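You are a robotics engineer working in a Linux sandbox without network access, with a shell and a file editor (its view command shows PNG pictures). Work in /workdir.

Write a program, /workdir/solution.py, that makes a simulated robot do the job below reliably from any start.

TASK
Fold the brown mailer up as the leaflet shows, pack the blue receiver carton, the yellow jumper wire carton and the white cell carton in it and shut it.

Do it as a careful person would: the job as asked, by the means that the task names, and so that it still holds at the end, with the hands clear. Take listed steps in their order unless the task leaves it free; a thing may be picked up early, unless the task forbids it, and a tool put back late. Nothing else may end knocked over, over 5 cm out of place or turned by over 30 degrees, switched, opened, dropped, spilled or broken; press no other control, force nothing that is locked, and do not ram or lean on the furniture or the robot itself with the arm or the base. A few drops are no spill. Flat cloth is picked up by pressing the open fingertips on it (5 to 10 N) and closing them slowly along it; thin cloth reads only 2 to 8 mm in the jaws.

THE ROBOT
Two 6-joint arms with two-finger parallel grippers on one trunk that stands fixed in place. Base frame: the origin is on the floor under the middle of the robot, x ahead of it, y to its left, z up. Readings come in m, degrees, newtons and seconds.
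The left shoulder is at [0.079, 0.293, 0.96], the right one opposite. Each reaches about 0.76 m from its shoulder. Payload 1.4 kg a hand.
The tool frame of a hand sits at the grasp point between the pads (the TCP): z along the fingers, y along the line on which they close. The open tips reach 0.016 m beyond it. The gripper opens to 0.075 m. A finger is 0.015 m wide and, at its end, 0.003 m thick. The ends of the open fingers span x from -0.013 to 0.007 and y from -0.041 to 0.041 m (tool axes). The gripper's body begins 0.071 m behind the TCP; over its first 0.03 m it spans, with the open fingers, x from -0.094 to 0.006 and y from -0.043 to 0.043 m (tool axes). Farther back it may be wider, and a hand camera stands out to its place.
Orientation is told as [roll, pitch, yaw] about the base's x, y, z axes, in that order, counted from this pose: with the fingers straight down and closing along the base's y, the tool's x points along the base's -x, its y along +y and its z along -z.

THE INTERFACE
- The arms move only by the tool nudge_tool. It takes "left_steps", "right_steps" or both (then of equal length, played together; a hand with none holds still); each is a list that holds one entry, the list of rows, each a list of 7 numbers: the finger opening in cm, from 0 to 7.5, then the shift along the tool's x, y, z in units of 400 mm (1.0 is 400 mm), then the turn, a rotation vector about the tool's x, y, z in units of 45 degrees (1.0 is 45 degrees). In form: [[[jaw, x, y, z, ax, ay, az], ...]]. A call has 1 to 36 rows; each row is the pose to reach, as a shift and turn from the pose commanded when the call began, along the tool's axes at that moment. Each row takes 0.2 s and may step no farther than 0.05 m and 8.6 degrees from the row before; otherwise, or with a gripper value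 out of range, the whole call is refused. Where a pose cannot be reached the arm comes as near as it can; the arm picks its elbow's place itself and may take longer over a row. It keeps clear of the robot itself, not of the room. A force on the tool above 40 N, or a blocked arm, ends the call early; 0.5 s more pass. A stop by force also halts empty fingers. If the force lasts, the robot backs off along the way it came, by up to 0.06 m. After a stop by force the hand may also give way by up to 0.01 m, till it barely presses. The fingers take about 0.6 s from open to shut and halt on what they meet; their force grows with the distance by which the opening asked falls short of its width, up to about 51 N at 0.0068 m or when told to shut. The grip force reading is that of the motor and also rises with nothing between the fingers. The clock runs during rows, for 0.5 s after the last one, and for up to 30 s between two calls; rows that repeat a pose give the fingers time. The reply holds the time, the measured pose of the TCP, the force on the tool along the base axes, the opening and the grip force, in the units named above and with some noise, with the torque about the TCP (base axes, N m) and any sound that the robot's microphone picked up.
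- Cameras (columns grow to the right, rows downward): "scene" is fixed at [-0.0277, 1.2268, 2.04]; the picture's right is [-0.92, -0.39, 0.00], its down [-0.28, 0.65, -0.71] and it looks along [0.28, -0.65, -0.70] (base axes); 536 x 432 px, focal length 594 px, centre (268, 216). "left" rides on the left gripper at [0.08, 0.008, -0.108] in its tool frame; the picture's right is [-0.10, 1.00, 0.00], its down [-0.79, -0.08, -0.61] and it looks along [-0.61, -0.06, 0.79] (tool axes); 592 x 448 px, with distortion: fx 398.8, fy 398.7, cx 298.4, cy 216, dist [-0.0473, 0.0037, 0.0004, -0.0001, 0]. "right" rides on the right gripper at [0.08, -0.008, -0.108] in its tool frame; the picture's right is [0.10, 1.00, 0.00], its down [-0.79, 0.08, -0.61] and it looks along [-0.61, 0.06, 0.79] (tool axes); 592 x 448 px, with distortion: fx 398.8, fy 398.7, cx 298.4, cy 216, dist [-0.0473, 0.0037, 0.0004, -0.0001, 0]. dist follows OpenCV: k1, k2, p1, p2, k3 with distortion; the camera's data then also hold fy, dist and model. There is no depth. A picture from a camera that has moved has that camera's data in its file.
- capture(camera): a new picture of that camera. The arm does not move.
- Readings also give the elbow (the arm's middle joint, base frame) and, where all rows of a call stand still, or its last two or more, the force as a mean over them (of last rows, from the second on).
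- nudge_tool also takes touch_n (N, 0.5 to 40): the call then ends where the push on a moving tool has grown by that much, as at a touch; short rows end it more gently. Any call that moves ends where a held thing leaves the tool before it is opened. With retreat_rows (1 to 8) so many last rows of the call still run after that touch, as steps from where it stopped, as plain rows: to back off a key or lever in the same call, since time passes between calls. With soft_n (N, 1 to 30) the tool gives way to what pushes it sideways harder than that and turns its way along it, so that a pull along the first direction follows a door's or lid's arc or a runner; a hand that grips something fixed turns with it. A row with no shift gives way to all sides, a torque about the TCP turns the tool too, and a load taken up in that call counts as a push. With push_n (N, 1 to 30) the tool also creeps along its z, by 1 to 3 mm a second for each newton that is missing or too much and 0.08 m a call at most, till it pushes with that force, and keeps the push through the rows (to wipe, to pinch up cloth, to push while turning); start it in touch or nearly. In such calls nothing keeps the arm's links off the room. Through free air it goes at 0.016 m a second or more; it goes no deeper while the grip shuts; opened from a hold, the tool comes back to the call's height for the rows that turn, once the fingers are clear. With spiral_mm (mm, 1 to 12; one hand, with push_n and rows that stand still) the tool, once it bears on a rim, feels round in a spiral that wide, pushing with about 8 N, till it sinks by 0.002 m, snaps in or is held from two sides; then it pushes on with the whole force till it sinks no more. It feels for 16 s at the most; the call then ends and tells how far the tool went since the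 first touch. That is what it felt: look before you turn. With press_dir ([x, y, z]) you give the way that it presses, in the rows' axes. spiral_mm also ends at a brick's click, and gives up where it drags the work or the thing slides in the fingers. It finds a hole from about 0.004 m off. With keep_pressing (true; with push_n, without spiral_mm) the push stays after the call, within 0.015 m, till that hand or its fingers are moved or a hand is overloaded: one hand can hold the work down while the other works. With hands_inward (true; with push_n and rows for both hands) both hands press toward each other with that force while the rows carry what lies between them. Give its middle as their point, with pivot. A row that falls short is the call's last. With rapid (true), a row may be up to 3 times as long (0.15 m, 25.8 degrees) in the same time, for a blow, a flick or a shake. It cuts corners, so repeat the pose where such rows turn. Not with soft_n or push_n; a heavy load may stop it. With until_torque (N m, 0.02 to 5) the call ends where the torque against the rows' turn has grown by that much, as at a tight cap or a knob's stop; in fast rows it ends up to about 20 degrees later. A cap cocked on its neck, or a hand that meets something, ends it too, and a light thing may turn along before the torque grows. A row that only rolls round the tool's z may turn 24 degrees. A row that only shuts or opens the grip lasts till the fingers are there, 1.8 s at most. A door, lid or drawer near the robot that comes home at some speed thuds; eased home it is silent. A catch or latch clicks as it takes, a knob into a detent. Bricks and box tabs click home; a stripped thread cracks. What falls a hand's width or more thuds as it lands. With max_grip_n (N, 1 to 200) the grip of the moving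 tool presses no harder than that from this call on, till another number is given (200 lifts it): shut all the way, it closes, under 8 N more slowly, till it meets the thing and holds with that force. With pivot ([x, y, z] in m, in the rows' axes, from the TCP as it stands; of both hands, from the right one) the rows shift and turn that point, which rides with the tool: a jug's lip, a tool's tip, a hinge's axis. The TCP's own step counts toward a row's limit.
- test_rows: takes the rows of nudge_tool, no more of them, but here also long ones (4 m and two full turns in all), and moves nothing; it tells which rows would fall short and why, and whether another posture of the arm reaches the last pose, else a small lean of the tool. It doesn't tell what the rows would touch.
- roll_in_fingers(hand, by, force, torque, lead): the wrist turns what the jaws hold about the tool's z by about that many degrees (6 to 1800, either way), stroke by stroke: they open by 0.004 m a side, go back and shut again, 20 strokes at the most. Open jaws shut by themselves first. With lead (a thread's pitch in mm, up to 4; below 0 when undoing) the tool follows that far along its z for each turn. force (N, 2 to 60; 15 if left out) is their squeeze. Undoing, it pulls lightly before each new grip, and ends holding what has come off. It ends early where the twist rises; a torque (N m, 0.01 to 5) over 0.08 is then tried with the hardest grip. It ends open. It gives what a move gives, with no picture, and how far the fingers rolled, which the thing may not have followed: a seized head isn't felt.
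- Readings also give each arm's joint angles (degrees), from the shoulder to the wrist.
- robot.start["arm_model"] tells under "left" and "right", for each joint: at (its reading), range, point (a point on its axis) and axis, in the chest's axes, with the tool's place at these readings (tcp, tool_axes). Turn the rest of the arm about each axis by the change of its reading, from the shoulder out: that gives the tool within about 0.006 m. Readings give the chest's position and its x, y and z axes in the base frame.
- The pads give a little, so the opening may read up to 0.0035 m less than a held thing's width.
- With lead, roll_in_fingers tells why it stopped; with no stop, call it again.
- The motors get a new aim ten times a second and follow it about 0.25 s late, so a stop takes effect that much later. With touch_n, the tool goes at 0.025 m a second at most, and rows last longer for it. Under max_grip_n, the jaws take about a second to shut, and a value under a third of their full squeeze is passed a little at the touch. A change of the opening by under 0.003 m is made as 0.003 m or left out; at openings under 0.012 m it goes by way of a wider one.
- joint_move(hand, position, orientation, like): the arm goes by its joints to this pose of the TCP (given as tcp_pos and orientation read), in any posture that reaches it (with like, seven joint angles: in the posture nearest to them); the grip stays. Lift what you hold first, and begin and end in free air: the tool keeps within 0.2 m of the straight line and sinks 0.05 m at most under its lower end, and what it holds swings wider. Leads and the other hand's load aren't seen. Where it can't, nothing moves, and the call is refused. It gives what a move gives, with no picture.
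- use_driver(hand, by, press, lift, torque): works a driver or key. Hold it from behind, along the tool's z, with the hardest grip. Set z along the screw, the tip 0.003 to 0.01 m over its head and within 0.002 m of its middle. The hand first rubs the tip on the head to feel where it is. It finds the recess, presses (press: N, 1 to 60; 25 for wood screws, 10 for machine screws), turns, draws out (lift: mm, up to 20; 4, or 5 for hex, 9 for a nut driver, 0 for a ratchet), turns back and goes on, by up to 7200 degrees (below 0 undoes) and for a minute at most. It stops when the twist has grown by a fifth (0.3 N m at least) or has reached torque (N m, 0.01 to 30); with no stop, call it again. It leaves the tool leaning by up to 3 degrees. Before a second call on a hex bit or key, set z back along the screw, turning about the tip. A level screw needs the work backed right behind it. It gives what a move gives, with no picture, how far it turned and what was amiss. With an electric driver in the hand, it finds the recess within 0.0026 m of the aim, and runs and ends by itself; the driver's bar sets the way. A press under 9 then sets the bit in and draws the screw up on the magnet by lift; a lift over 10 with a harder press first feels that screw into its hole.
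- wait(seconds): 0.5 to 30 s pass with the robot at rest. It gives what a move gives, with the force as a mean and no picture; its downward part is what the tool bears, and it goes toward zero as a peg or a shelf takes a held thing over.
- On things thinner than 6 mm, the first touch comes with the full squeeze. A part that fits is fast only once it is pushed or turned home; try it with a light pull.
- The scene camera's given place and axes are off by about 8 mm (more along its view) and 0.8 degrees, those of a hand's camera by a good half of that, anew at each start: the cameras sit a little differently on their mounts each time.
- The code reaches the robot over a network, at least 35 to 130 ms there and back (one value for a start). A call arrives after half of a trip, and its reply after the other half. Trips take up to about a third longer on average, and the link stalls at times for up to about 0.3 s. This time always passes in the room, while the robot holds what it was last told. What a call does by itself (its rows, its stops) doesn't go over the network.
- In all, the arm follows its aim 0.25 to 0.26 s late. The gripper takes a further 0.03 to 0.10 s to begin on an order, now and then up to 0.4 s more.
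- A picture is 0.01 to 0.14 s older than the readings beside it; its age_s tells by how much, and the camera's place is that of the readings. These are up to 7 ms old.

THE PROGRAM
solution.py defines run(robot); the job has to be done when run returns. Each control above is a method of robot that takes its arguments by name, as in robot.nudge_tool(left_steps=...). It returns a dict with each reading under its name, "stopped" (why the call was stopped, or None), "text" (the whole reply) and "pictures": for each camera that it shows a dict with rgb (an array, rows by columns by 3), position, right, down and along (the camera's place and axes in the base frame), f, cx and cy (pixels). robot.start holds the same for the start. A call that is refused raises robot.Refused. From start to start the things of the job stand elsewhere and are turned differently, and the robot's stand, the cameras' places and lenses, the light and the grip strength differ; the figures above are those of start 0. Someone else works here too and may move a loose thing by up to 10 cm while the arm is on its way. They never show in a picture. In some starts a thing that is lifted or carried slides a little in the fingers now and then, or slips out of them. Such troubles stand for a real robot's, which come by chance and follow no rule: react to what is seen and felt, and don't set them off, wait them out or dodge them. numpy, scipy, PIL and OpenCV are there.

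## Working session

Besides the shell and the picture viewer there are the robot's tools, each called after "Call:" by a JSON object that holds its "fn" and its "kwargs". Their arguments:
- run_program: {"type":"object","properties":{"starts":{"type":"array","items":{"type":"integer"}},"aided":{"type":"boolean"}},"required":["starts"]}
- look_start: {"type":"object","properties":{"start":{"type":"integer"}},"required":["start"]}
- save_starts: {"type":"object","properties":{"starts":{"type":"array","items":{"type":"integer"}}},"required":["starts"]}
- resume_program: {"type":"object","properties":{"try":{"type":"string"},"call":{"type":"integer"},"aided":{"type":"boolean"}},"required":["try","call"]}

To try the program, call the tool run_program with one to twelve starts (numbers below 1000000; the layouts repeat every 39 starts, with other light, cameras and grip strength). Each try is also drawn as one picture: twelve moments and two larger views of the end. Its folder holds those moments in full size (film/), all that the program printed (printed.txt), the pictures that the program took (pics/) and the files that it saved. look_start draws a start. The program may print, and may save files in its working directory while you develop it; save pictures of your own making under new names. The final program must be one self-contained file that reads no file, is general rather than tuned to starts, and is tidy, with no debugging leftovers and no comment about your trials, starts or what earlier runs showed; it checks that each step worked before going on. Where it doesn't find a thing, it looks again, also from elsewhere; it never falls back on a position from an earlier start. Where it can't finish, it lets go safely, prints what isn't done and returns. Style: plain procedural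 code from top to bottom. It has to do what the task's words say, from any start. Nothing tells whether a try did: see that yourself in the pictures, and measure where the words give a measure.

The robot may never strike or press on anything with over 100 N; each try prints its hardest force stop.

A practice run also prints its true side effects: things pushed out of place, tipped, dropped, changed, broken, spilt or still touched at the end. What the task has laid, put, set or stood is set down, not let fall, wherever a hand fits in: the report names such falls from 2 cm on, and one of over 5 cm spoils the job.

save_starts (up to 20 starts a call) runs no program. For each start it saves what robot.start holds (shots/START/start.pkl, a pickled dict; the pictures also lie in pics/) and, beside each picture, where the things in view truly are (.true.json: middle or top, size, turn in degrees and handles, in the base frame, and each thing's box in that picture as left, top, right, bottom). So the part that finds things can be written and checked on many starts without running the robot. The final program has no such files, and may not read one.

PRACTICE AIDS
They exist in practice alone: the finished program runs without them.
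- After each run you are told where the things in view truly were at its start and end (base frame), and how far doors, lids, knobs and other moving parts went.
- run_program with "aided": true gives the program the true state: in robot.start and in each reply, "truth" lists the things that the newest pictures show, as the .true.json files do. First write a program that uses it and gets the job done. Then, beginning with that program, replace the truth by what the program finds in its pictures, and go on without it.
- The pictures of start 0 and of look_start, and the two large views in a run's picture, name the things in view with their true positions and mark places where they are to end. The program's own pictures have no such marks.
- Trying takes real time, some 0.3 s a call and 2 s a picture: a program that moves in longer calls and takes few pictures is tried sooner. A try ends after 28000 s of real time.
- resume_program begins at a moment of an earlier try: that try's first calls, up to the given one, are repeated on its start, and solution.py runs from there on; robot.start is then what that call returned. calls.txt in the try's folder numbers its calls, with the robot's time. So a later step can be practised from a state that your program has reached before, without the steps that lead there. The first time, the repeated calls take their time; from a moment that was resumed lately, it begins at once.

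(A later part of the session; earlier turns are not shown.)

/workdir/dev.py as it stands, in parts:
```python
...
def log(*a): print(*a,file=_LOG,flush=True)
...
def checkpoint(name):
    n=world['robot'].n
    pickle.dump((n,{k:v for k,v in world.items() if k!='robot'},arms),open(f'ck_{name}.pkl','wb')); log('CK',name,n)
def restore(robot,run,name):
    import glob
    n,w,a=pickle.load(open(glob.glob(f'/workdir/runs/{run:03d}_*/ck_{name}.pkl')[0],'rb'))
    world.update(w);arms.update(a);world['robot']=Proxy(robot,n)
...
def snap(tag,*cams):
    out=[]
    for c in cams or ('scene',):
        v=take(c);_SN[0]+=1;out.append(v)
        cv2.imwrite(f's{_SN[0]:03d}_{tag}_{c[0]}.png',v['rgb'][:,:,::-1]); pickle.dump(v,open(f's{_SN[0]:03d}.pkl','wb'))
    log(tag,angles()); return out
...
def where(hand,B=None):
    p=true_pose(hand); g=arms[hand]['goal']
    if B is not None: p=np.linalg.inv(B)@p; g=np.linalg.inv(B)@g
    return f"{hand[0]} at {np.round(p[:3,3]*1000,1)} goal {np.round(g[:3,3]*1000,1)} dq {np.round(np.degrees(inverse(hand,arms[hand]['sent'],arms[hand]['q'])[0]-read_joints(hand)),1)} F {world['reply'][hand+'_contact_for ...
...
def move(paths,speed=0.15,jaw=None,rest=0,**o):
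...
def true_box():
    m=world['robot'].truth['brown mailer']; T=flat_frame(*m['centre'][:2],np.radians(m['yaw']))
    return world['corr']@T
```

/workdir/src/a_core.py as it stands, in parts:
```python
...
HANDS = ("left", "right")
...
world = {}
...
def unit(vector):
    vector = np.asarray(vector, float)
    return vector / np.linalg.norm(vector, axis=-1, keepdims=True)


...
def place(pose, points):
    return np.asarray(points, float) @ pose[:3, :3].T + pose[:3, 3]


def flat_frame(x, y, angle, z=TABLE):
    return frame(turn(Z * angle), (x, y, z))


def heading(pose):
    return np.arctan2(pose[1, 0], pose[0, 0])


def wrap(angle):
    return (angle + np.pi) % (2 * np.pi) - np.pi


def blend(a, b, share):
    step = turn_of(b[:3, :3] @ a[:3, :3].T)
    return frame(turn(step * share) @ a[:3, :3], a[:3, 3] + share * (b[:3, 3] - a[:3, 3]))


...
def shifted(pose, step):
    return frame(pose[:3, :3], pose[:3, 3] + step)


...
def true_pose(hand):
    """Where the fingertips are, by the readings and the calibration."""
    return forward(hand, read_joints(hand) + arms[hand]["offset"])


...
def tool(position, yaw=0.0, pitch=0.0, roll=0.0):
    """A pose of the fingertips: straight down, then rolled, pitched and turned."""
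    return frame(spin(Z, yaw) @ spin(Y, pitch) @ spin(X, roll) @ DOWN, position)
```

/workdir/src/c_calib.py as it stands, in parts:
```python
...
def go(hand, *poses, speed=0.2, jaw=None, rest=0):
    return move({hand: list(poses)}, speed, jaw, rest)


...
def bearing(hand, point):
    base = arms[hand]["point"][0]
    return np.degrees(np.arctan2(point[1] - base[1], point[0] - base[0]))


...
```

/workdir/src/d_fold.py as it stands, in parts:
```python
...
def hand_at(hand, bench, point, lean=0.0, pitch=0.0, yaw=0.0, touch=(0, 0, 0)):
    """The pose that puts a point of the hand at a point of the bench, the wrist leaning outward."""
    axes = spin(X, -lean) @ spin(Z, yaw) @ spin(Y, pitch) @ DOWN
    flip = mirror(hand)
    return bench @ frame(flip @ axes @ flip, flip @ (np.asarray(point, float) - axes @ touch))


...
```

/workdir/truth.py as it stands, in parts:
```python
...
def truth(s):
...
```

```bash
cd /workdir && cat src/d_fold.py dev.py e.py shape.py build.py off.py last.sh
```

```text
# ----------------------------------------------------------------- folding
# A bench frame stands on the table under the mailer with x ahead. Points on it are told as
# (ahead, outward, up), outward being the side of the hand concerned.

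OTHER = {"left": "right", "right": "left"}


def bench_of(box):
    quarters = np.round(heading(box) / (np.pi / 2))
    return box @ frame(turn(-Z * quarters * np.pi / 2))


def mirror(hand):
    return np.diag([1.0, -SIDE[hand], 1.0])


def hand_at(hand, bench, point, lean=0.0, pitch=0.0, yaw=0.0, touch=(0, 0, 0)):
    """The pose that puts a point of the hand at a point of the bench, the wrist leaning outward."""
    axes = spin(X, -lean) @ spin(Z, yaw) @ spin(Y, pitch) @ DOWN
    flip = mirror(hand)
    return bench @ frame(flip @ axes @ flip, flip @ (np.asarray(point, float) - axes @ touch))


def push(hand, bench, inward=0.0, down=0.0):
    return bench[:3, :3] @ mirror(hand) @ (0, -inward, -down)


def on_arc(hinge, radius, angle, ahead=0.0, proud=0.004):
    """A point just outside a panel that turns up about a crease which runs ahead."""
    cos, sin = np.cos(np.radians(angle)), np.sin(np.radians(angle))
    return ahead, hinge + radius * cos + proud * sin, BOARD / 2 + radius * sin - proud * cos


def hold_down(hand, bench, point, lean, pitch, high=0.08):
    """Presses the shut fingers on the card and leaves them there."""
    def at(height):
        return hand_at(hand, bench, (*point, height), lean, pitch)

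    go(hand, at(high), jaw=0.0, rest=2)
    go(hand, at(0.015), rest=1)
    go(hand, at(0.005), (at(0.004), -16 * Z), speed=0.04, rest=2)


def let_go(hand, high=0.08):
    pose = arms[hand]["goal"]
    go(hand, pose, shifted(pose, 0.02 * Z), speed=0.05)
    go(hand, shifted(pose, high * Z))


def get_under(hand, bench, ahead, edge, jaw=0.075):
    """Lifts a panel's cut edge by friction, then tips the outer finger under it."""
    first = np.degrees(np.arcsin(0.006 / jaw))

    def at(out, up, lean=first, pitch=0.0, yaw=-8.0):
        return hand_at(hand, bench, (ahead, edge + out, up), lean, pitch, yaw, (-0.005, jaw / 2, 0))

    go(hand, at(0.010, 0.06), jaw=jaw, rest=2)
    go(hand, at(0.010, 0.01), rest=2)
    settle(hand)
    go(hand, at(0.008, 0.001), (at(0.006, 0), push(hand, bench, 0, 4)), speed=0.03, rest=1)
    go(hand, (at(0, 0), push(hand, bench, 4, 4)), (at(0, 0), push(hand, bench, 7, 4)),
       (at(0, 0), push(hand, bench, 5, 0)), speed=0.03, rest=1)
    mark("touch", hand)
    force = push(hand, bench, 5, 0.5)
    go(hand, (at(-0.001, 0.016), force), speed=0.03, rest=1)
    mark("up", hand)
    go(hand, (at(-0.001, 0.016, first, -30), force), (at(-0.001, 0.016, 20, -30, 0), force),
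       (at(-0.001, 0.016, 40, -30, 0), force), at(-0.014, 0.016, 50, -15, 0), speed=0.03, rest=1)
    mark("under", hand)


def raise_panel(hand, bench, ahead, hinge, radius, top, jaw=0.075):
    """Swings a panel up on the outer finger that lies under its edge, and lets it spring back."""
    def at(angle, out=0.0):
        return hand_at(hand, bench, on_arc(hinge, radius + out, angle, ahead, 0.0015), 48, -15, 0, (0, jaw / 2, 0))

    first = np.degrees(0.02 / radius)
    go(hand, *[at(angle) for angle in np.linspace(first, top, 12)], speed=0.1, rest=3)
    mark("raised", hand)
    go(hand, *[at(angle) for angle in np.linspace(top, 0.38 * top, 6)], at(0.38 * top, 0.04), speed=0.1)
    mark("let", hand)


def overfold(hand, bench, ahead, hinge, first, least_lean):
    """Pushes a raised wall as far as it goes and holds it there till the crease has set."""
    def at(angle, radius=0.05):
        return hand_at(hand, bench, on_arc(hinge, radius, angle, ahead), np.clip(105 - angle, least_lean, 56), -10)

    go(hand, arms[hand]["goal"], jaw=0.0, rest=3)
    go(hand, at(first, 0.11), at(first), speed=0.1)
    go(hand, *[at(angle) for angle in np.linspace(first, 148, 20)], speed=0.08, rest=2)
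    world["robot"].wait(seconds=25)
    mark("over", hand)
    go(hand, *[at(angle) for angle in np.linspace(148, 68, 8)], at(60, 0.1), speed=0.08)
    mark("set", hand)
# ---- development helpers (not part of the final program)
import pickle,os,sys,time as _time,traceback
np.set_printoptions(precision=4,suppress=True,linewidth=200)
_LOG=open('log.txt','a')
def log(*a): print(*a,file=_LOG,flush=True)
class Proxy:
    def __init__(s,robot,n=0): s.r=robot;s.n=n;s.start=robot.start;s.Refused=robot.Refused;s.truth={}
    def __getattr__(s,name):
        f=getattr(s.r,name)
        def call(**k):
            s.n+=1; r=f(**k)
            for t in r.get('truth') or []: s.truth[t['name']]=dict(t,n=s.n)
            x=[l for l in r['text'].split('\n') if not l.startswith(('time_s','left_','right_','chest','taken','left joints allow','right joints allow'))]
            if (x or r.get('stopped')) and name!='test_rows': log('  !',s.n,r.get('stopped') or '',' / '.join(x)[:300])
            return r
        return call
def checkpoint(name):
    n=world['robot'].n
    pickle.dump((n,{k:v for k,v in world.items() if k!='robot'},arms),open(f'ck_{name}.pkl','wb')); log('CK',name,n)
def restore(robot,run,name):
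    import glob
    n,w,a=pickle.load(open(glob.glob(f'/workdir/runs/{run:03d}_*/ck_{name}.pkl')[0],'rb'))
    world.update(w);arms.update(a);world['robot']=Proxy(robot,n)
_SN=[0]
def snap(tag,*cams):
    out=[]
    for c in cams or ('scene',):
        v=take(c);_SN[0]+=1;out.append(v)
        cv2.imwrite(f's{_SN[0]:03d}_{tag}_{c[0]}.png',v['rgb'][:,:,::-1]); pickle.dump(v,open(f's{_SN[0]:03d}.pkl','wb'))
    log(tag,angles()); return out
def angles():
    T=world['robot'].truth; n=world['robot'].n
    s=' '.join(''.join(w[0] for w in k.split()[2:])+('d' if k.endswith('lid') else '')+('g' if k.endswith('wing') else '')+'=%.0f'%t['now'] for k,t in sorted(T.items()) if 'now' in t and t['n']>n-4 and abs(t['now'])>0.6)
    m=T.get('brown mailer')
    return s+(f" | {m['centre']} {m['yaw']} t{m['tilt']}" if m else '')
def where(hand,B=None):
    p=true_pose(hand); g=arms[hand]['goal']
    if B is not None: p=np.linalg.inv(B)@p; g=np.linalg.inv(B)@g
    return f"{hand[0]} at {np.round(p[:3,3]*1000,1)} goal {np.round(g[:3,3]*1000,1)} dq {np.round(np.degrees(inverse(hand,arms[hand]['sent'],arms[hand]['q'])[0]-read_joints(hand)),1)} F {world['reply'][hand+'_contact_force']}"
def test(paths):
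    to_tcp=frame(origin=-TIP);steps={}
    for hand,poses in paths.items():
        back=np.linalg.inv(arms[hand]['sent']@to_tcp);rows=[]
        for pose in poses:
            q=inverse(hand,pose,arms[hand]['q'])[0]; step=back@forward(hand,q-arms[hand]['offset'])@to_tcp
            rows.append(np.r_[100*arms[hand]['jaw'],step[:3,3]/0.4,turn_of(step[:3,:3])/np.radians(45)].tolist())
        steps[hand+'_steps']=[rows]
    return world['robot'].test_rows(**steps)['text']
def low(hand,pose,jaw): return (place(pose,grippts(hand,jaw))[:,2].min()-TABLE)*1000
_move=move
def move(paths,speed=0.15,jaw=None,rest=0,**o):
    for hand,poses in paths.items():
        j=jaw.get(hand) if isinstance(jaw,dict) else jaw; j=arms[hand]['jaw'] if j is None else j
        for k,p in enumerate(poses):
            p=p[0] if isinstance(p,tuple) else p
            z=low(hand,p,max(j,arms[hand]['jaw']) if k==0 else j)
            if z<-2.5: log(f'  ?? {hand} stop {k} is {z:.0f} mm under the table')
    ok=_move(paths,speed,jaw,rest,**o)
    c=clearance(read_joints('left')+arms['left']['offset'],arms['left']['jaw'],read_joints('right')+arms['right']['offset'],arms['right']['jaw'])
    if c[0]<0.008: log(f'  ?? arms {c[0]*1000:.0f} mm apart {c[1]} {c[2]}')
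    if not ok and not o: raise Unfinished('stopped')
    return ok
def mark(tag,hand=None,cams=None):
    if hand: log('   ',where(hand,world.get('bench')))
    snap(tag,*(cams or ('scene',)))
def true_box():
    m=world['robot'].truth['brown mailer']; T=flat_frame(*m['centre'][:2],np.radians(m['yaw']))
    return world['corr']@T
def stroke(box,target):
    pts={};turn_=wrap(heading(target)-heading(box))
    for h in HANDS:
        p=box[:3,3]+turn(-Z*turn_/2)@np.array([0,-SIDE[h]*0.085,0]); pts[h]=place(np.linalg.inv(box),p)
    def at(h,b,z): return hand_at(h,flat_frame(*place(b,pts[h])[:2],0),(0,0,z),25,-10)
    move({h:[at(h,box,0.07)] for h in HANDS},jaw=0.0,rest=2); move({h:[at(h,box,0.015)] for h in HANDS},rest=1)
    move({h:[at(h,box,0.005),(at(h,box,0.004),-7*Z)] for h in HANDS},speed=0.04,rest=2)
    path=[blend(box,target,s) for s in np.linspace(0,1,13)]
    move({h:[(at(h,b,0.004),-7*Z+2*unit(at(h,b,0)[:3,3]-at(h,a,0)[:3,3])) for a,b in zip(path,path[1:])] for h in HANDS},speed=0.06,rest=2)
    for h in HANDS: log(where(h))
    move({h:[at(h,target,0.004),at(h,target,0.02),at(h,target,0.07)] for h in HANDS},speed=0.08)
    snap('stroke','scene')
def run(robot):
    restore(robot,7,'cal'); B=world['box']; world['corr']=B@np.linalg.inv(flat_frame(0.432,0.118,np.radians(-93)))
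    stroke(B,flat_frame(0.41,0.15,np.radians(-45))); stroke(true_box(),flat_frame(0.41,0.14,0))
    bench=world['bench']=bench_of(true_box()); log(bench); checkpoint('A')
    go('left',hand_at('left',bench,(0,0.29,0.08),5))
    hold_down('right',bench,(0,0.035),52,-10)
    get_under('left',bench,0,0.2815); checkpoint('under')
    raise_panel('left',bench,0,0.054,0.213,100)
    overfold('left',bench,0,0.054,40,25); checkpoint('back')
# offline shape model of the arms (needs the library's names)
from scipy.spatial import cKDTree
PROF=np.array([(0,-5,2),(13,-16,4),(25,-27,6),(35,-36,9.5),(50,-50,16),(60,-63,21),(66,-78,24),(71,-94,26),(88,-94,26)])/1000
def boxpts(lo,hi,s=0.008):
    g=[np.linspace(a,b,max(2,int(np.ceil((b-a)/s))+1)) for a,b in zip(lo,hi)]
    P=np.stack(np.meshgrid(*g,indexing='ij'),-1).reshape(-1,3)
    return P[((P==lo)|(P==hi)).any(1)]
def cylpts(c,axis,r,a,b,s=0.01):
    axis=unit(axis);u=unit(np.cross(axis,X if abs(axis[0])<0.9 else Y));v=np.cross(axis,u);out=[]
    for t in np.linspace(a,b,max(2,int(abs(b-a)/s)+1)):
        for rr in ([r] if a<t<b else np.linspace(r,0.003,3)):
            w=np.linspace(0,2*np.pi,max(4,int(2*np.pi*rr/s)),endpoint=False); out.append(c+t*axis+rr*(np.outer(np.cos(w),u)+np.outer(np.sin(w),v)))
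    return np.vstack(out)
def fingerpts(s=0.004):
    out=[]
    for h in np.arange(0,0.0881,s):
        xb=np.interp(h,PROF[:,0],PROF[:,1]);t=np.interp(h,PROF[:,0],PROF[:,2])
        for x in np.linspace(xb,0.0065,int((0.0065-xb)/(s*1.5))+2):
            for y in (np.linspace(0,t,int(t/s)+2) if x in(xb,0.0065) else (0,t)): out.append((x,y,-h))
    return np.array(out)
FP=fingerpts()
BODY=np.vstack([boxpts((-0.094,-0.043,-0.107),(0.008,0.043,-0.083)),cylpts(np.array([-0.044,0,0]),Z,0.029,-0.205,-0.107),boxpts((-0.092,-0.015,-0.13),(-0.072,0.015,-0.107))])
def campts(hand): 
    y=-0.008*SIDE[hand]; return np.vstack([boxpts((-0.016,y-0.004,-0.143),(0.08,y+0.004,-0.135)),boxpts((0.072,y-0.014,-0.152),(0.104,y+0.014,-0.12))])
def grippts(hand,jaw,parts=False):
    d={'f-':(FP+(0,jaw/2,0))*(1,-1,1),'f+':FP+(0,jaw/2,0),'body':BODY,'cam':campts(hand)}
    return d if parts else np.vstack(list(d.values()))
def chain(hand,q):
    arm=arms[hand];axes,origin=np.eye(3),np.zeros(3);P=[];L=[]
    for i in range(6):
        p,l=arm['point'][i],arm['axis'][i];P.append(axes@p+origin);L.append(axes@l)
        axes=axes@turn(l*(q[i]-arm['at'][i]));origin=P[-1]-axes@p
    return np.array(P),np.array(L),frame(axes,origin)@arm['home']
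def armpts(hand,q,jaw):
    P,L,T=chain(hand,q); d={k:place(T,v) for k,v in grippts(hand,jaw,True).items()}
    w5=place(T,(-0.044,0,-0.185))
    d['m5']=cylpts(w5,P[4]-w5,0.033,0.03,0.10); d['m4']=cylpts(P[3],L[3],0.032,-0.036,0.036)
    up=np.cross(L[2],unit(P[3]-P[2]))
    d['fore']=cylpts(P[3],P[2]-P[3],0.034,0.0,np.linalg.norm(P[3]-P[2]),0.015)
    d['upper']=cylpts(P[1],P[2]-P[1],0.036,0.0,np.linalg.norm(P[2]-P[1])+0.03,0.02)
    return d
def clearance(ql,jl,qr,jr):
    A=armpts('left',ql,jl);Bq=armpts('right',qr,jr)
    la=np.concatenate([[k]*len(v) for k,v in A.items()]);lb=np.concatenate([[k]*len(v) for k,v in Bq.items()])
    d,i=cKDTree(np.vstack(list(Bq.values()))).query(np.vstack(list(A.values())),distance_upper_bound=0.12);k=d.argmin()
    return (d[k],la[k],lb[i[k]]) if d[k]<1 else (0.12,'','')
def ik(hand,pose):
    b=np.radians(bearing(hand,pose[:3,3])); best=None
    for q6 in (0,1.5,-1.5):
        q,m=inverse(hand,pose,np.array([b,0.6,1.6,0.9,1.57,q6]))
        if m<1e-4: return q
    return None
import sys,glob
def lib(): return '\n\n'.join(open(f).read() for f in sorted(glob.glob('/workdir/src/*.py')))
if __name__=='__main__':
    files=sys.argv[1:] or ['shape.py','dev.py','e.py']
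    open('/workdir/solution.py','w').write(lib()+''.join('\n\n'+open('/workdir/'+f).read() for f in files))
import build,types
exec(build.lib())
from truth import truth,start
np.set_printoptions(precision=2,suppress=True,linewidth=200)
def begin(s):
    d=start(s); world.clear(); arms.clear(); set_up(types.SimpleNamespace(start=d)); return {n:view_of(n,d['pictures'][n]) for n in d['pictures']}
import pickle,re
exec(open('/workdir/shape.py').read())
def ck(run,name):
    import glob
    n,w,a=pickle.load(open(glob.glob(f'/workdir/runs/{run:03d}_*/ck_{name}.pkl')[0],'rb')); world.update(w); arms.update(a)
#!/bin/bash
# usage: last.sh [cols scale [glob]]
d=$(ls -d /workdir/runs/* | tail -1); echo $d; cat $d/log.txt | cut -c1-${W:-220} | tail -${N:-70}; tail -8 $d/printed.txt | cut -c1-200
[ -n "$1" ] && python3 /workdir/mont.py $1 $2 $(ls $d/${3:-s*.png})
```

```bash
cd /workdir && ls runs runs/024_start2 start0/pics && cat mont.py tops.py truth.py && cat shots/2/pics/000_scene.true.json | head -c 3500
```

```text
runs:
003_start2
004_start2
005_start2
006_start2
007_start2
008_start2
009_start2
010_start2
011_start2
012_start2
013_start2
014_start2
015_start2
016_start2
017_start2
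018_start2
019_start2
020_start2
021_start2
022_start2
023_start2
024_start2

runs/024_start2:
calls.txt
ck_A.pkl
film
film.png
log.txt
pics
printed.txt
s001.pkl
s001_stroke_s.png
s002.pkl
s002_stroke_s.png
solution.py

start0/pics:
000_left.json
000_left.png
000_right.json
000_right.png
000_scene.json
000_scene.png
import sys,glob
from PIL import Image,ImageDraw
def mont(files,out,cols=4,sc=0.75,rot=False):
    ims=[Image.open(f).convert('RGB') for f in files]
    w=int(max(i.width for i in ims)*sc);h=int(max(i.height for i in ims)*sc)
    rows=(len(ims)+cols-1)//cols
    W=Image.new('RGB',(w*min(cols,len(ims)),h*rows))
    for k,(i,f) in enumerate(zip(ims,files)):
        i=i.resize((int(i.width*sc),int(i.height*sc)),Image.LANCZOS)
        ImageDraw.Draw(i).text((3,3),f.split('/')[-1][:-4],fill=(255,255,0))
        W.paste(i,((k%cols)*w,(k//cols)*h))
    W.save(out)
if __name__=='__main__':
    mont(sys.argv[3:],'/workdir/v/a.png',int(sys.argv[1]),float(sys.argv[2]))
from off import *
import sys,json
out=[]
for s in map(int,sys.argv[1:]):
    v=begin(s); c=0.003; xs=np.arange(0.95,0.0,-c); ys=np.arange(0.7,-0.45,-c)
    gy,gx=np.meshgrid(ys,xs); px=project(v['scene'],np.stack([gx,gy,gx*0+TABLE],-1)).astype(np.float32)
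    im=cv2.remap(v['scene']['rgb'],px[...,0],px[...,1],cv2.INTER_LINEAR)[:,:,::-1].copy()
    P=lambda x,y:(int((0.7-y)/c),int((0.95-x)/c))
    for x in np.arange(0.1,0.95,0.1):
        for y in np.arange(-0.4,0.7,0.1): cv2.circle(im,P(x,y),1,(255,255,255) if abs(y)>0.01 else (0,0,255),-1)
    cv2.circle(im,P(0.4,0),4,(0,0,255),1); cv2.putText(im,str(s),(3,14),0,0.5,(0,255,255))
    for t in json.load(open(f'shots/{s}/pics/000_scene.true.json'))['things']:
        if 'carton' in t['name']: cv2.circle(im,P(*t['centre'][:2]),12,(255,0,255),1)
    out.append(im)
cv2.imwrite('v/a.png',np.vstack([np.hstack(out[i:i+4]) for i in range(0,len(out),4)]))
import json,pickle,numpy as np
def truth(s):
    T={}
    for c in ['scene','left','right']:
        for t in json.load(open(f'/workdir/shots/{s}/pics/000_{c}.true.json'))['things']: T[t['name']]=t
    m=np.array(T['brown mailer']['centre']); 
    a=[]
    for n,ref in (('back wall',90),('front wall',-90),('left outer wall',180),('right outer wall',0),('left inner wall',180),('right inner wall',0),('lid',90)):
        t=T.get('brown mailer '+n)
        if t: d=np.array(t['centre'])-m; a.append((d[0]+1j*d[1])*np.exp(-1j*np.radians(ref))*np.hypot(d[0],d[1]))
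    return np.array([m[0],m[1],np.angle(sum(a))]),T
def start(s): return pickle.load(open(f'/workdir/shots/{s}/start.pkl','rb'))
{"time_s": 0.0, "things": [{"name": "brown mailer", "centre": [0.432, 0.118, 0.741], "size": [0.181, 0.108, 0.003], "yaw": -93.0, "tilt": 0, "foot_top_z": [0.74, 0.743], "box": [196, 243, 278, 307]}, {"name": "blue receiver carton", "centre": [0.301, -0.089, 0.748], "size": [0.042, 0.062, 0.017], "yaw": 82.0, "tilt": 0, "foot_top_z": [0.74, 0.757], "box": [310, 219, 341, 241]}, {"name": "brown mailer inside", "top": [0.436, 0.118, 0.743], "size": [0.137, 0.081], "yaw": -93.0}, {"name": "yellow jumper wire carton", "centre": [0.376, -0.183, 0.748], "size": [0.038, 0.07, 0.016], "yaw": 23.0, "tilt": 0, "foot_top_z": [0.74, 0.756], "box": [299, 193, 316, 213]}, {"name": "white cell carton", "centre": [0.542, -0.108, 0.749], "size": [0.036, 0.05, 0.018], "yaw": 130.0, "tilt": 0, "foot_top_z": [0.74, 0.758], "box": [222, 197, 245, 213]}, {"name": "brown mailer front wall", "centre": [0.347, 0.122, 0.741], "moves": "turns", "axis": [0.05, 1.0, 0.0], "pivot": [0.378, 0.121, 0.741], "now": 0.0, "shut_open": [90.0, 0.0], "box": [244, 255, 305, 315]}, {"name": "brown mailer right inner wall", "centre": [0.423, -0.073, 0.741], "handles": [[0.421, -0.097, 0.741]], "moves": "turns", "axis": [-1.0, 0.05, 0.0], "pivot": [0.424, -0.042, 0.741], "now": 0.0, "shut_open": [90.0, 0.0], "box": [249, 213, 298, 237]}, {"name": "brown mailer left front ear", "centre": [0.354, 0.233, 0.741], "handles": [[0.359, 0.251, 0.741]], "moves": "turns", "axis": [1.0, -0.05, 0.0], "pivot": [0.351, 0.21, 0.741], "now": -0.0, "shut_open": [90.0, 0.0], "box": [235, 306, 272, 330]}, {"name": "brown mailer right front ear", "centre": [0.343, 0.011, 0.741], "handles": [[0.346, -0.007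, 0.741]], "moves": "turns", "axis": [-1.0, 0.05, 0.0], "pivot": [0.342, 0.035, 0.741], "now": -0.0, "shut_open": [90.0, 0.0], "box": [280, 244, 307, 262]}, {"name": "brown mailer right wall top", "centre": [0.424, -0.039, 0.741], "moves": "turns", "axis": [-1.0, 0.05, 0.0], "pivot": [0.424, -0.036, 0.741], "now": 0.0, "shut_open": [90.0, 0.0], "box": [248, 227, 289, 239]}, {"name": "brown mailer left outer wall", "centre": [0.438, 0.24, 0.741], "moves": "turns", "axis": [1.0, -0.05, 0.0], "pivot": [0.437, 0.209, 0.741], "now": -0.0, "shut_open": [90.0, 0.0], "box": [179, 292, 243, 329]}, {"name": "brown mailer right outer wall", "centre": [0.426, -0.004, 0.741], "moves": "turns", "axis": [-1.0, 0.05, 0.0], "pivot": [0.428, 0.027, 0.741], "now": -0.0, "shut_open": [90.0, 0.0], "box": [235, 227, 290, 255]}, {"name": "brown mailer left wall top", "centre": [0.44, 0.275, 0.741], "moves": "turns", "axis": [1.0, -0.05, 0.0], "pivot": [0.44, 0.272, 0.741], "now": 0.0, "shut_open": [90.0, 0.0], "box": [180, 312, 227, 329]}, {"name": "brown mailer back wall", "centre": [0.518, 0.114, 0.741], "moves": "turns", "axis": [-0.05, -1.0, 0.0], "pivot": [0.486, 0.115, 0.741], "now": -0.0, "shut_open": [90.0, 0.0], "box": [170, 237, 234, 291]}, {"name": "brown mailer left inner wall", "centre": [0.442, 0.309, 0.741], "handles": [[0.443, 0.333, 0.741]], "moves": "turns", "axis": [1.0, -0.05, 0.0], "pivot": [0.44, 0.278, 0.741], "now": 0.0, "shut_open": [90.0, 0.0], "box": [164, 314, 226, 352]}, {"name": "brown mailer right back ear", "centre": [0.511, 0.003, 0.741], "handles": [[0.506, -0.015, 0.741]], "moves": "turns", "axis": [-1.0, 0.05, 0.0], "pivot": [0.514, 0.026, 0.741], "now": 0.0, "shut_open": [90.0, 0.0], "box": [211, 227, 242, 243]}]}
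```

View /workdir/start0/pics/000_scene.png

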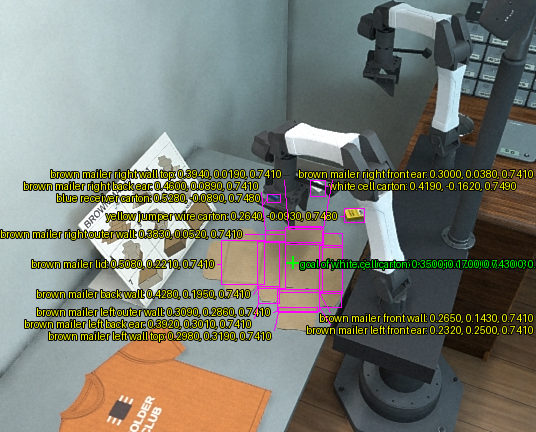

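```bash
cd /workdir && python3 tops.py 0 1 2 3 4 5 6 7 8 9 10 11 && python3 - <<'E'
from truth import *
for s in range(39):
    p,T=truth(s)
    print(s,np.round(p[:2],3),round(np.degrees(p[2])),[ (n[:1],T[n]['centre'][:2],T[n]['yaw']) for n in T if 'carton' in n])
E
```

```text
0 [0.346 0.169] -72 [('b', [0.528, -0.089], 163.0), ('y', [0.264, -0.093], -56.0), ('w', [0.419, -0.162], 62.0)]
1 [0.479 0.162] -154 [('b', [0.353, -0.124], -116.0), ('y', [0.319, -0.046], -89.0), ('w', [0.675, -0.135], 18.0)]
2 [0.432 0.118] -93 [('b', [0.301, -0.089], 82.0), ('y', [0.376, -0.183], 23.0), ('w', [0.542, -0.108], 130.0)]
3 [0.361 0.19 ] -123 [('b', [0.285, -0.14], -12.0), ('y', [0.605, -0.128], -73.0), ('w', [0.42, -0.143], 1.0)]
4 [0.445 0.165] -142 [('b', [0.335, -0.152], -153.0), ('y', [0.429, -0.136], 48.0), ('w', [0.553, -0.133], 88.0)]
5 [ 0.434 -0.049] 15 [('b', [0.327, -0.236], -110.0), ('y', [0.587, -0.237], 64.0), ('w', [0.493, -0.215], -70.0)]
6 [0.426 0.15 ] -60 [('b', [0.699, -0.058], 132.0), ('y', [0.389, -0.077], 21.0), ('w', [0.673, -0.163], -166.0)]
7 [0.398 0.17 ] -115 [('b', [0.376, -0.078], 147.0), ('y', [0.465, -0.124], 33.0), ('w', [0.617, -0.127], 66.0)]
8 [0.325 0.103] -52 [('b', [0.2, -0.078], 163.0), ('y', [0.316, -0.124], -95.0), ('w', [0.55, -0.083], -110.0)]
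9 [0.342 0.131] 12 [('b', [0.287, -0.127], -81.0), ('y', [0.462, -0.069], -151.0), ('w', [0.36, -0.04], 79.0)]
10 [0.39  0.177] -100 [('b', [0.351, -0.116], -1.0), ('y', [0.637, -0.116], -132.0), ('w', [0.493, -0.138], -144.0)]
11 [0.33  0.248] -75 [('b', [0.238, -0.09], 95.0), ('y', [0.428, -0.086], 46.0), ('w', [0.342, -0.123], 144.0)]
12 [0.456 0.081] -66 [('b', [0.471, -0.203], 117.0), ('y', [0.624, -0.142], -103.0), ('w', [0.742, -0.035], 88.0)]
13 [0.426 0.113] -101 [('b', [0.313, -0.247], -74.0), ('y', [0.401, -0.191], -33.0), ('w', [0.533, -0.146], -80.0)]
14 [0.461 0.131] -64 [('b', [0.37, -0.072], -121.0), ('y', [0.376, -0.158], 55.0), ('w', [0.508, -0.149], 51.0)]
15 [0.421 0.1  ] -113 [('b', [0.51, -0.243], 113.0), ('y', [0.36, -0.244], 133.0), ('w', [0.453, -0.159], 177.0)]
16 [0.453 0.102] -12 [('b', [0.434, -0.113], 30.0), ('y', [0.551, -0.148], 18.0), ('w', [0.302, -0.062], 143.0)]
17 [0.371 0.094] -28 [('b', [0.306, -0.109], -163.0), ('y', [0.63, -0.095], 175.0), ('w', [0.508, -0.099], 155.0)]
18 [0.5   0.179] 177 [('b', [0.289, -0.176], 48.0), ('y', [0.346, -0.081], -59.0), ('w', [0.585, -0.161], 119.0)]
19 [0.426 0.142] -40 [('b', [0.402, -0.057], 145.0), ('y', [0.742, -0.156], -54.0), ('w', [0.551, -0.126], 36.0)]
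20 [0.449 0.19 ] -66 [('b', [0.443, -0.068], -128.0), ('y', [0.573, -0.125], 29.0), ('w', [0.711, -0.025], -67.0)]
21 [0.405 0.147] -102 [('b', [0.476, -0.077], -8.0), ('y', [0.603, -0.146], -170.0), ('w', [0.695, -0.034], -34.0)]
22 [0.376 0.183] -97 [('b', [0.588, -0.065], 168.0), ('y', [0.331, -0.19], 135.0), ('w', [0.516, -0.095], 149.0)]
23 [0.333 0.169] -124 [('b', [0.285, -0.104], -149.0), ('y', [0.588, -0.089], 57.0), ('w', [0.399, -0.126], -55.0)]
24 [0.397 0.077] -102 [('b', [0.347, -0.183], -75.0), ('y', [0.495, -0.159], -31.0), ('w', [0.592, -0.132], -133.0)]
25 [0.307 0.201] -85 [('b', [0.212, -0.045], -111.0), ('y', [0.466, -0.095], -65.0), ('w', [0.333, -0.093], 0.0)]
26 [0.362 0.183] -62 [('b', [0.549, -0.139], -88.0), ('y', [0.331, -0.04], 100.0), ('w', [0.395, -0.124], 104.0)]
27 [0.393 0.112] -105 [('b', [0.307, -0.191], 139.0), ('y', [0.616, -0.177], 140.0), ('w', [0.508, -0.129], 57.0)]
28 [0.477 0.227] 14 [('b', [0.289, -0.175], -139.0), ('y', [0.594, -0.069], -173.0), ('w', [0.529, -0.056], -164.0)]
29 [0.444 0.202] 136 [('b', [0.327, -0.177], -70.0), ('y', [0.407, -0.099], 5.0), ('w', [0.527, -0.062], -151.0)]
30 [0.408 0.075] 24 [('b', [0.527, -0.198], 123.0), ('y', [0.37, -0.195], 71.0), ('w', [0.524, -0.108], -141.0)]
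31 [0.426 0.211] 35 [('b', [0.318, -0.034], 93.0), ('y', [0.399, -0.125], -51.0), ('w', [0.486, -0.119], 3.0)]
32 [0.347 0.192] -117 [('b', [0.376, -0.145], 114.0), ('y', [0.53, -0.135], 46.0), ('w', [0.593, -0.053], 124.0)]
33 [0.386 0.097] -27 [('b', [0.316, -0.149], -125.0), ('y', [0.471, -0.127], 8.0), ('w', [0.63, -0.096], -13.0)]
34 [0.46  0.268] -42 [('b', [0.493, -0.103], -109.0), ('y', [0.509, 0.05], -167.0), ('w', [0.297, -0.104], 77.0)]
35 [0.348 0.152] -116 [('b', [0.457, -0.095], 84.0), ('y', [0.317, -0.097], 73.0), ('w', [0.314, -0.166], 109.0)]
36 [0.432 0.184] -18 [('b', [0.517, -0.032], -130.0), ('y', [0.317, -0.008], -25.0), ('w', [0.384, -0.201], 136.0)]
37 [0.538 0.155] 36 [('b', [0.428, -0.185], 85.0), ('y', [0.359, -0.086], 82.0), ('w', [0.568, -0.068], -105.0)]
38 [0.36  0.259] -134 [('b', [0.337, -0.15], -7.0), ('y', [0.418, -0.121], -122.0), ('w', [0.444, -0.029], 32.0)]
```

View /workdir/v/a.png

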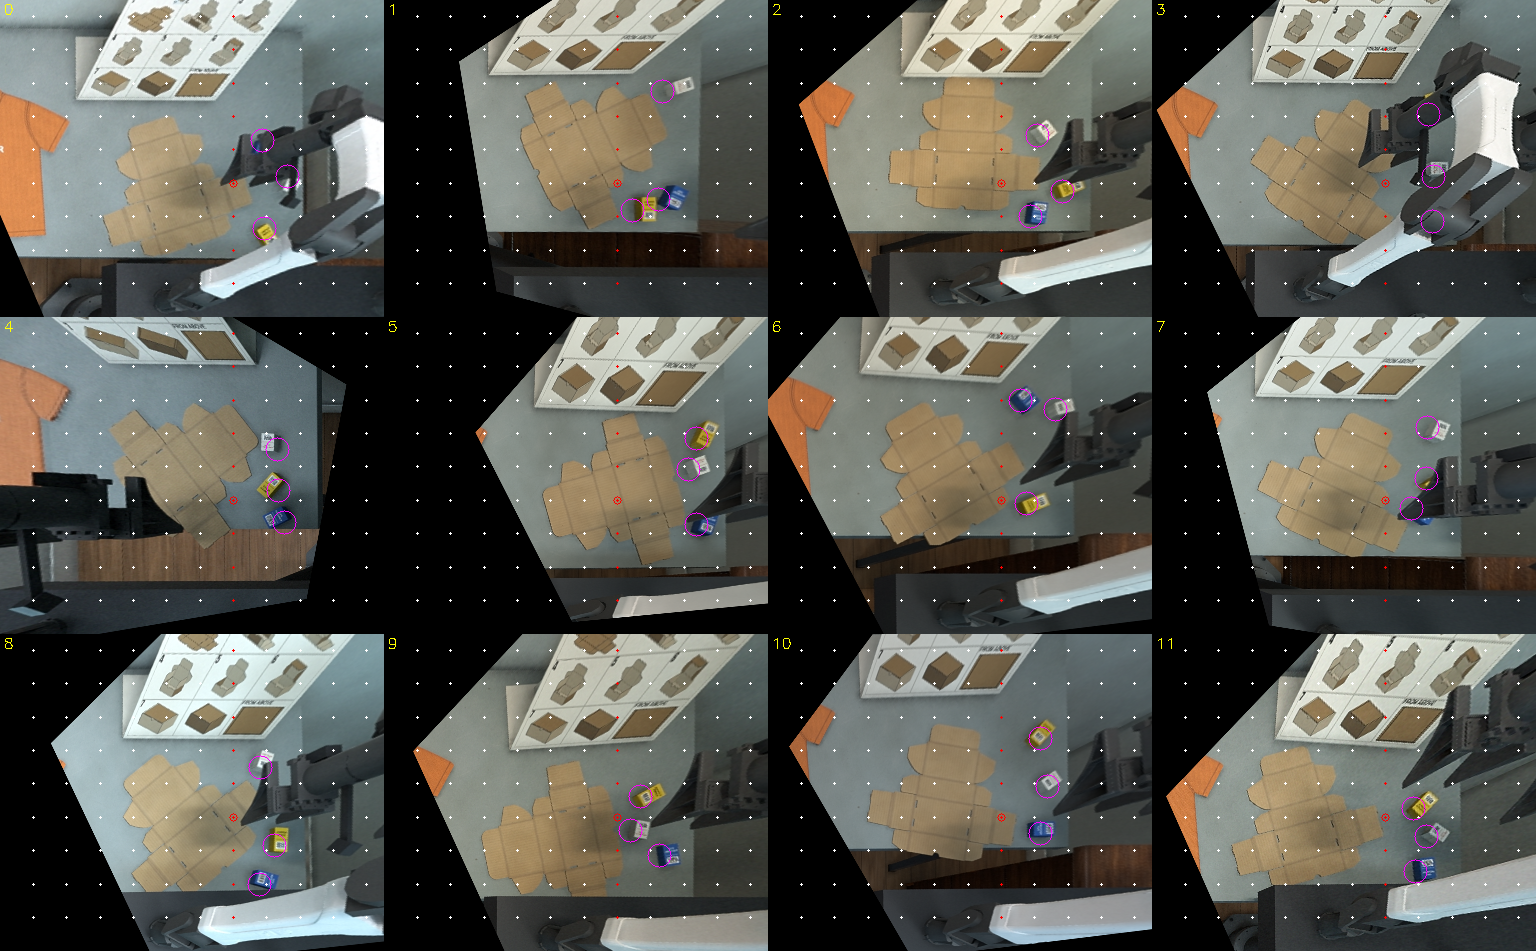

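```bash
cd /workdir && cat > e.py <<'E'
def drag(hand,box,target,press=10,pull=4):
    turn_=np.degrees(wrap(heading(target)-heading(box)))
    spot=np.array([0,0.02,0]); p=place(box,spot)
    first=tool(p,bearing(hand,p)-turn_/2,0); grip=np.linalg.inv(box)@first
    def at(b,z): return shifted(b@grip,z*Z)
    go(hand,at(box,0.08),jaw=0.075,rest=2); go(hand,at(box,0.015),rest=1)
    go(hand,at(box,0.004),(at(box,0.003),-press*Z),speed=0.04,rest=2)
    log(where(hand)); T0=true_pose(hand); snap('down','scene')
    path=[blend(box,target,s) for s in np.linspace(0,1,19)]
    d=unit(at(target,0)[:3,3]-at(box,0)[:3,3])
    for part in (path[1:7],path[7:13],path[13:]):
        go(hand,*[(at(b,0.003),-press*Z+pull*d) for b in part],speed=0.06,rest=1)
        log(where(hand)); T=true_pose(hand); M=T@np.linalg.inv(T0)@box; log('  hand says',M[:2,3],np.degrees(heading(M)))
        snap('drag','scene'); M=true_box(); log('  true',M[:2,3],np.degrees(heading(M)))
    here=true_pose(hand); p=at(target,0.003)
    go(hand,(p,-3*Z),shifted(p,0.02*Z),shifted(p,0.08*Z),speed=0.06)
    snap('lifted','scene'); M=true_box(); log('  true',M[:2,3],np.degrees(heading(M)))
def run(robot):
    restore(robot,7,'cal'); B=world['box']; world['corr']=B@np.linalg.inv(flat_frame(0.432,0.118,np.radians(-93)))
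    drag('left',B,flat_frame(0.40,0.16,0))
    checkpoint('A')
E
python3 build.py
```

```text
(no output)
```

Call:
{"fn": "resume_program", "kwargs": {"try": "007_start2", "call": 28, "aided": true}}

```text
start 2: the program ran to its end; ended at 63 s after 12 calls; force stops 0; side effects: none; picture: runs/025_start2/film.png
truly, at the start (base frame, m): brown mailer middle [0.432, 0.118, 0.741], turned -93.0 degrees; blue receiver carton middle [0.301, -0.089, 0.748], turned 82.0 degrees; brown mailer inside top [0.436, 0.118, 0.743], turned -93.0 degrees; yellow jumper wire carton middle [0.376, -0.183, 0.748], turned 23.0 degrees; white cell carton middle [0.542, -0.108, 0.749], turned 130.0 degrees; brown mailer front wall middle [0.347, 0.122, 0.741], turned to 0.0 degrees (shut 90.0, open 0.0); brown mailer right inner wall middle [0.423, -0.073, 0.741], turned to 0.0 degrees (shut 90.0, open 0.0); brown mailer left front ear middle [0.354, 0.233, 0.741], turned to -0.0 degrees (shut 90.0, open 0.0); brown mailer right front ear middle [0.343, 0.011, 0.741], turned to -0.0 degrees (shut 90.0, open 0.0); brown mailer right wall top middle [0.424, -0.039, 0.741], turned to 0.0 degrees (shut 90.0, open 0.0); brown mailer left outer wall middle [0.438, 0.24, 0.741], turned to -0.0 degrees (shut 90.0, open 0.0); brown mailer right outer wall middle [0.426, -0.004, 0.741], turned to -0.0 degrees (shut 90.0, open 0.0); brown mailer left wall top middle [0.44, 0.275, 0.741], turned to 0.0 degrees (shut 90.0, open 0.0); brown mailer back wall middle [0.518, 0.114, 0.741], turned to -0.0 degrees (shut 90.0, open 0.0); brown mailer left inner wall middle [0.442, 0.309, 0.741], turned to 0.0 degrees (shut 90.0, open 0.0); brown mailer right back ear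 middle [0.511, 0.003, 0.741], turned to 0.0 degrees (shut 90.0, open 0.0)
truly, at the end (base frame, m): brown mailer middle [0.406, 0.153, 0.741], turned -78.0 degrees; blue receiver carton middle [0.301, -0.089, 0.748], turned 82.0 degrees; brown mailer inside top [0.41, 0.154, 0.743], turned -78.0 degrees; yellow jumper wire carton middle [0.376, -0.183, 0.748], turned 23.0 degrees; white cell carton middle [0.542, -0.108, 0.749], turned 130.0 degrees; brown mailer back wall middle [0.49, 0.171, 0.742], turned to 0.0 degrees (shut 90.0, open 0.0); brown mailer front wall middle [0.323, 0.136, 0.742], turned to 0.1 degrees (shut 90.0, open 0.0); brown mailer left outer wall middle [0.382, 0.273, 0.742], turned to 0.0 degrees (shut 90.0, open 0.0); brown mailer left back ear middle [0.466, 0.279, 0.742], turned to 0.1 degrees (shut 90.0, open 0.0); brown mailer left front ear middle [0.302, 0.245, 0.742], turned to 0.0 degrees (shut 90.0, open 0.0); brown mailer right outer wall middle [0.431, 0.033, 0.742], turned to 0.0 degrees (shut 90.0, open 0.0); brown mailer left wall top middle [0.375, 0.308, 0.742], turned to -0.0 degrees (shut 90.0, open 0.0); brown mailer right front ear middle [0.347, 0.027, 0.742], turned to 0.0 degrees (shut 90.0, open 0.0); brown mailer lid middle [0.572, 0.188, 0.742], turned to -0.0 degrees (shut 90.0, open 0.0); brown mailer right wall top middle [0.438, -0.001, 0.742], turned to -0.0 degrees (shut 90.0, open 0.0); brown mailer left inner wall middle [0.368, 0.341, 0.742], turned to 0.0 degrees (shut 90.0, open 0.0)
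truly, parts that move: brown mailer front wall turns from 90 (shut) to 0 (open) degrees: 0 at the start, 0 to 0.1 on the way, 0.1 at the end; brown mailer right inner wall turns from 90 (shut) to 0 (open) degrees: 0 at the start, 0 to 0 on the way, 0 at the end; brown mailer left front ear turns from 90 (shut) to 0 (open) degrees: -0 at the start, -0 to -0 on the way, 0 at the end; brown mailer right front ear turns from 90 (shut) to 0 (open) degrees: -0 at the start, -0 to -0 on the way, 0 at the end; brown mailer right wall top turns from 90 (shut) to 0 (open) degrees: 0 at the start, 0 to 0 on the way, -0 at the end; brown mailer left outer wall turns from 90 (shut) to 0 (open) degrees: -0 at the start, -0 to -0 on the way, 0 at the end; brown mailer right outer wall turns from 90 (shut) to 0 (open) degrees: -0 at the start, -0 to -0 on the way, 0 at the end; brown mailer left wall top turns from 90 (shut) to 0 (open) degrees: 0 at the start, 0 to 0 on the way, -0 at the end
```

```bash
cd /workdir && ./last.sh 3 0.8
```

```text
/workdir/runs/025_start2
l at [443.  123.4 743.2] goal [445.3 124.2 743. ] dq [ 0.2  4.2  2.3 -3.8 -2.3 -0.8] F [0.3, -0.4, 14.2]
down  | [0.432, 0.118, 0.742] -93.0 t0
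l at [433.1 142.2 744.2] goal [434.4 146.2 743. ] dq [-1.4  1.8  3.   1.4  0.3  2.1] F [7.6, -6.9, 7.8]
  hand says [0.417  0.1349] -62.907156851089596
drag  | [0.426, 0.131, 0.741] -89.0 t0
  true [0.419  0.1376] -87.703763381905
l at [417.1 165.  744. ] goal [418.6 165.5 743. ] dq [-1.1  1.4  3.2  0.6  1.6  2. ] F [5.8, -4.7, 8.7]
  hand says [0.4069 0.1505] -32.417273399201854
drag  | [0.415, 0.145, 0.741] -83.0 t0
  true [0.4077 0.1514] -81.70376338190502
l at [394.3 181.2 743.6] goal [400. 180. 743.] dq [-0.9  1.8  2.   1.3  2.9  1.4] F [6.3, -4.1, 8.0]
  hand says [0.393  0.1636] -1.3144495837618044
drag  | [0.406, 0.153, 0.741] -78.0 t0
  true [0.3986 0.1592] -76.703763381905
lifted  | [0.406, 0.153, 0.741] -78.0 t0
  true [0.3986 0.1592] -76.703763381905
CK A 40
```

View /workdir/v/a.png

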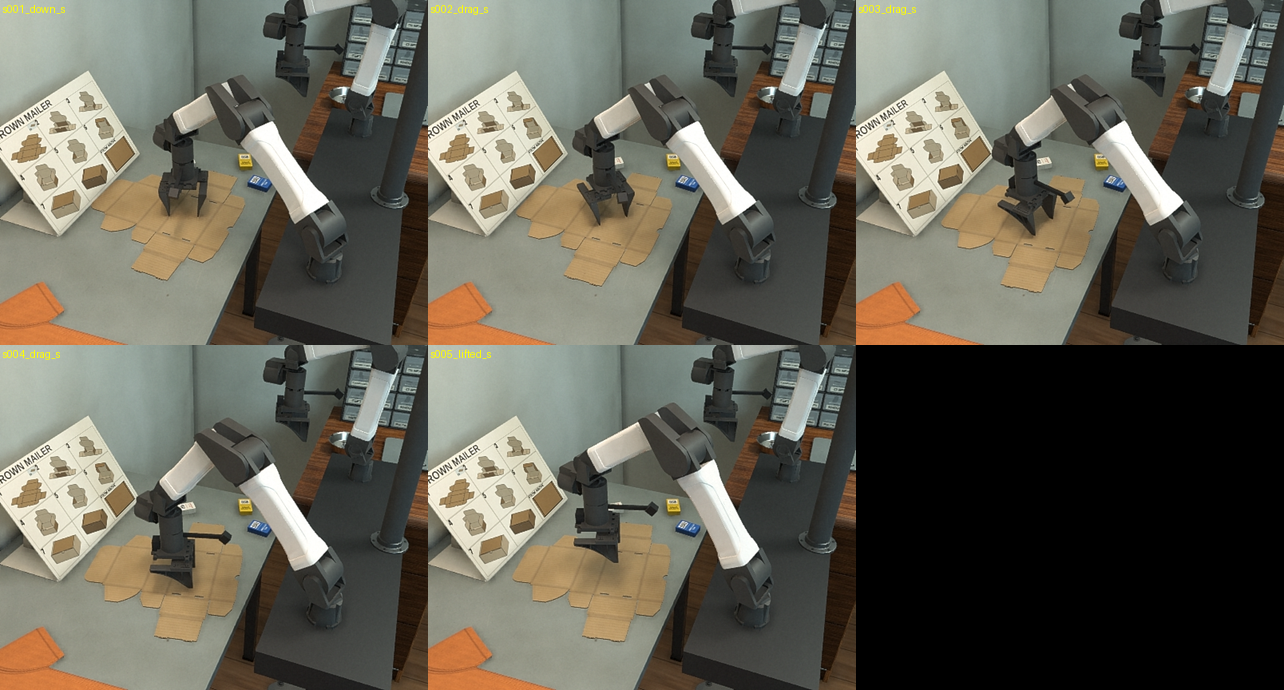

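```bash
cd /workdir
cat > e.py <<'E'
SPOTS=np.array([(x*s,y,0) for s in (1,-1) for x,y in ((0.11,-0.083),(0.125,0),(0.11,0.083),(0.105,0.175))])
def stroke(box,target,press=9):
    mid=blend(box,target,0.5); P=place(mid,SPOTS); best=None
    for i in range(8):
        for j in range(8):
            d=P[i]-P[j]
            if d[1]>0.2:
                cost=abs(np.arctan2(d[0],d[1]))+3*max(P[i][0],P[j][0])
                if best is None or cost<best[0]: best=(cost,i,j)
    pts={'left':SPOTS[best[1]],'right':SPOTS[best[2]]}; log(pts)
    def at(h,b,z): return hand_at(h,flat_frame(*place(b,pts[h])[:2],0),(0,0,z),20,-15)
    move({h:[at(h,box,0.07)] for h in HANDS},jaw=0.0,rest=2); move({h:[at(h,box,0.015)] for h in HANDS},rest=1)
    move({h:[at(h,box,0.004),(at(h,box,0.003),-press*Z)] for h in HANDS},speed=0.04,rest=2)
    for h in HANDS: log(where(h))
    path=[blend(box,target,s) for s in np.linspace(0,1,17)]
    move({h:[(at(h,b,0.003),-press*Z+0.55*press*unit(at(h,b,0)[:3,3]-at(h,a,0)[:3,3])) for a,b in zip(path,path[1:])] for h in HANDS},speed=0.08,rest=2)
    for h in HANDS: log(where(h))
    move({h:[(at(h,target,0.003),-2*Z),at(h,target,0.02),at(h,target,0.07)] for h in HANDS},speed=0.08)
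    snap('stroke','scene'); M=true_box(); log('  true',M[:2,3],np.degrees(heading(M)))
def run(robot):
    restore(robot,7,'cal'); B=world['box']; world['corr']=B@np.linalg.inv(flat_frame(0.432,0.118,np.radians(-93)))
    stroke(B,flat_frame(0.41,0.15,np.radians(-45))); stroke(true_box(),flat_frame(0.41,0.14,0))
    checkpoint('A')
E
python3 build.py
```

```text
(no output)
```

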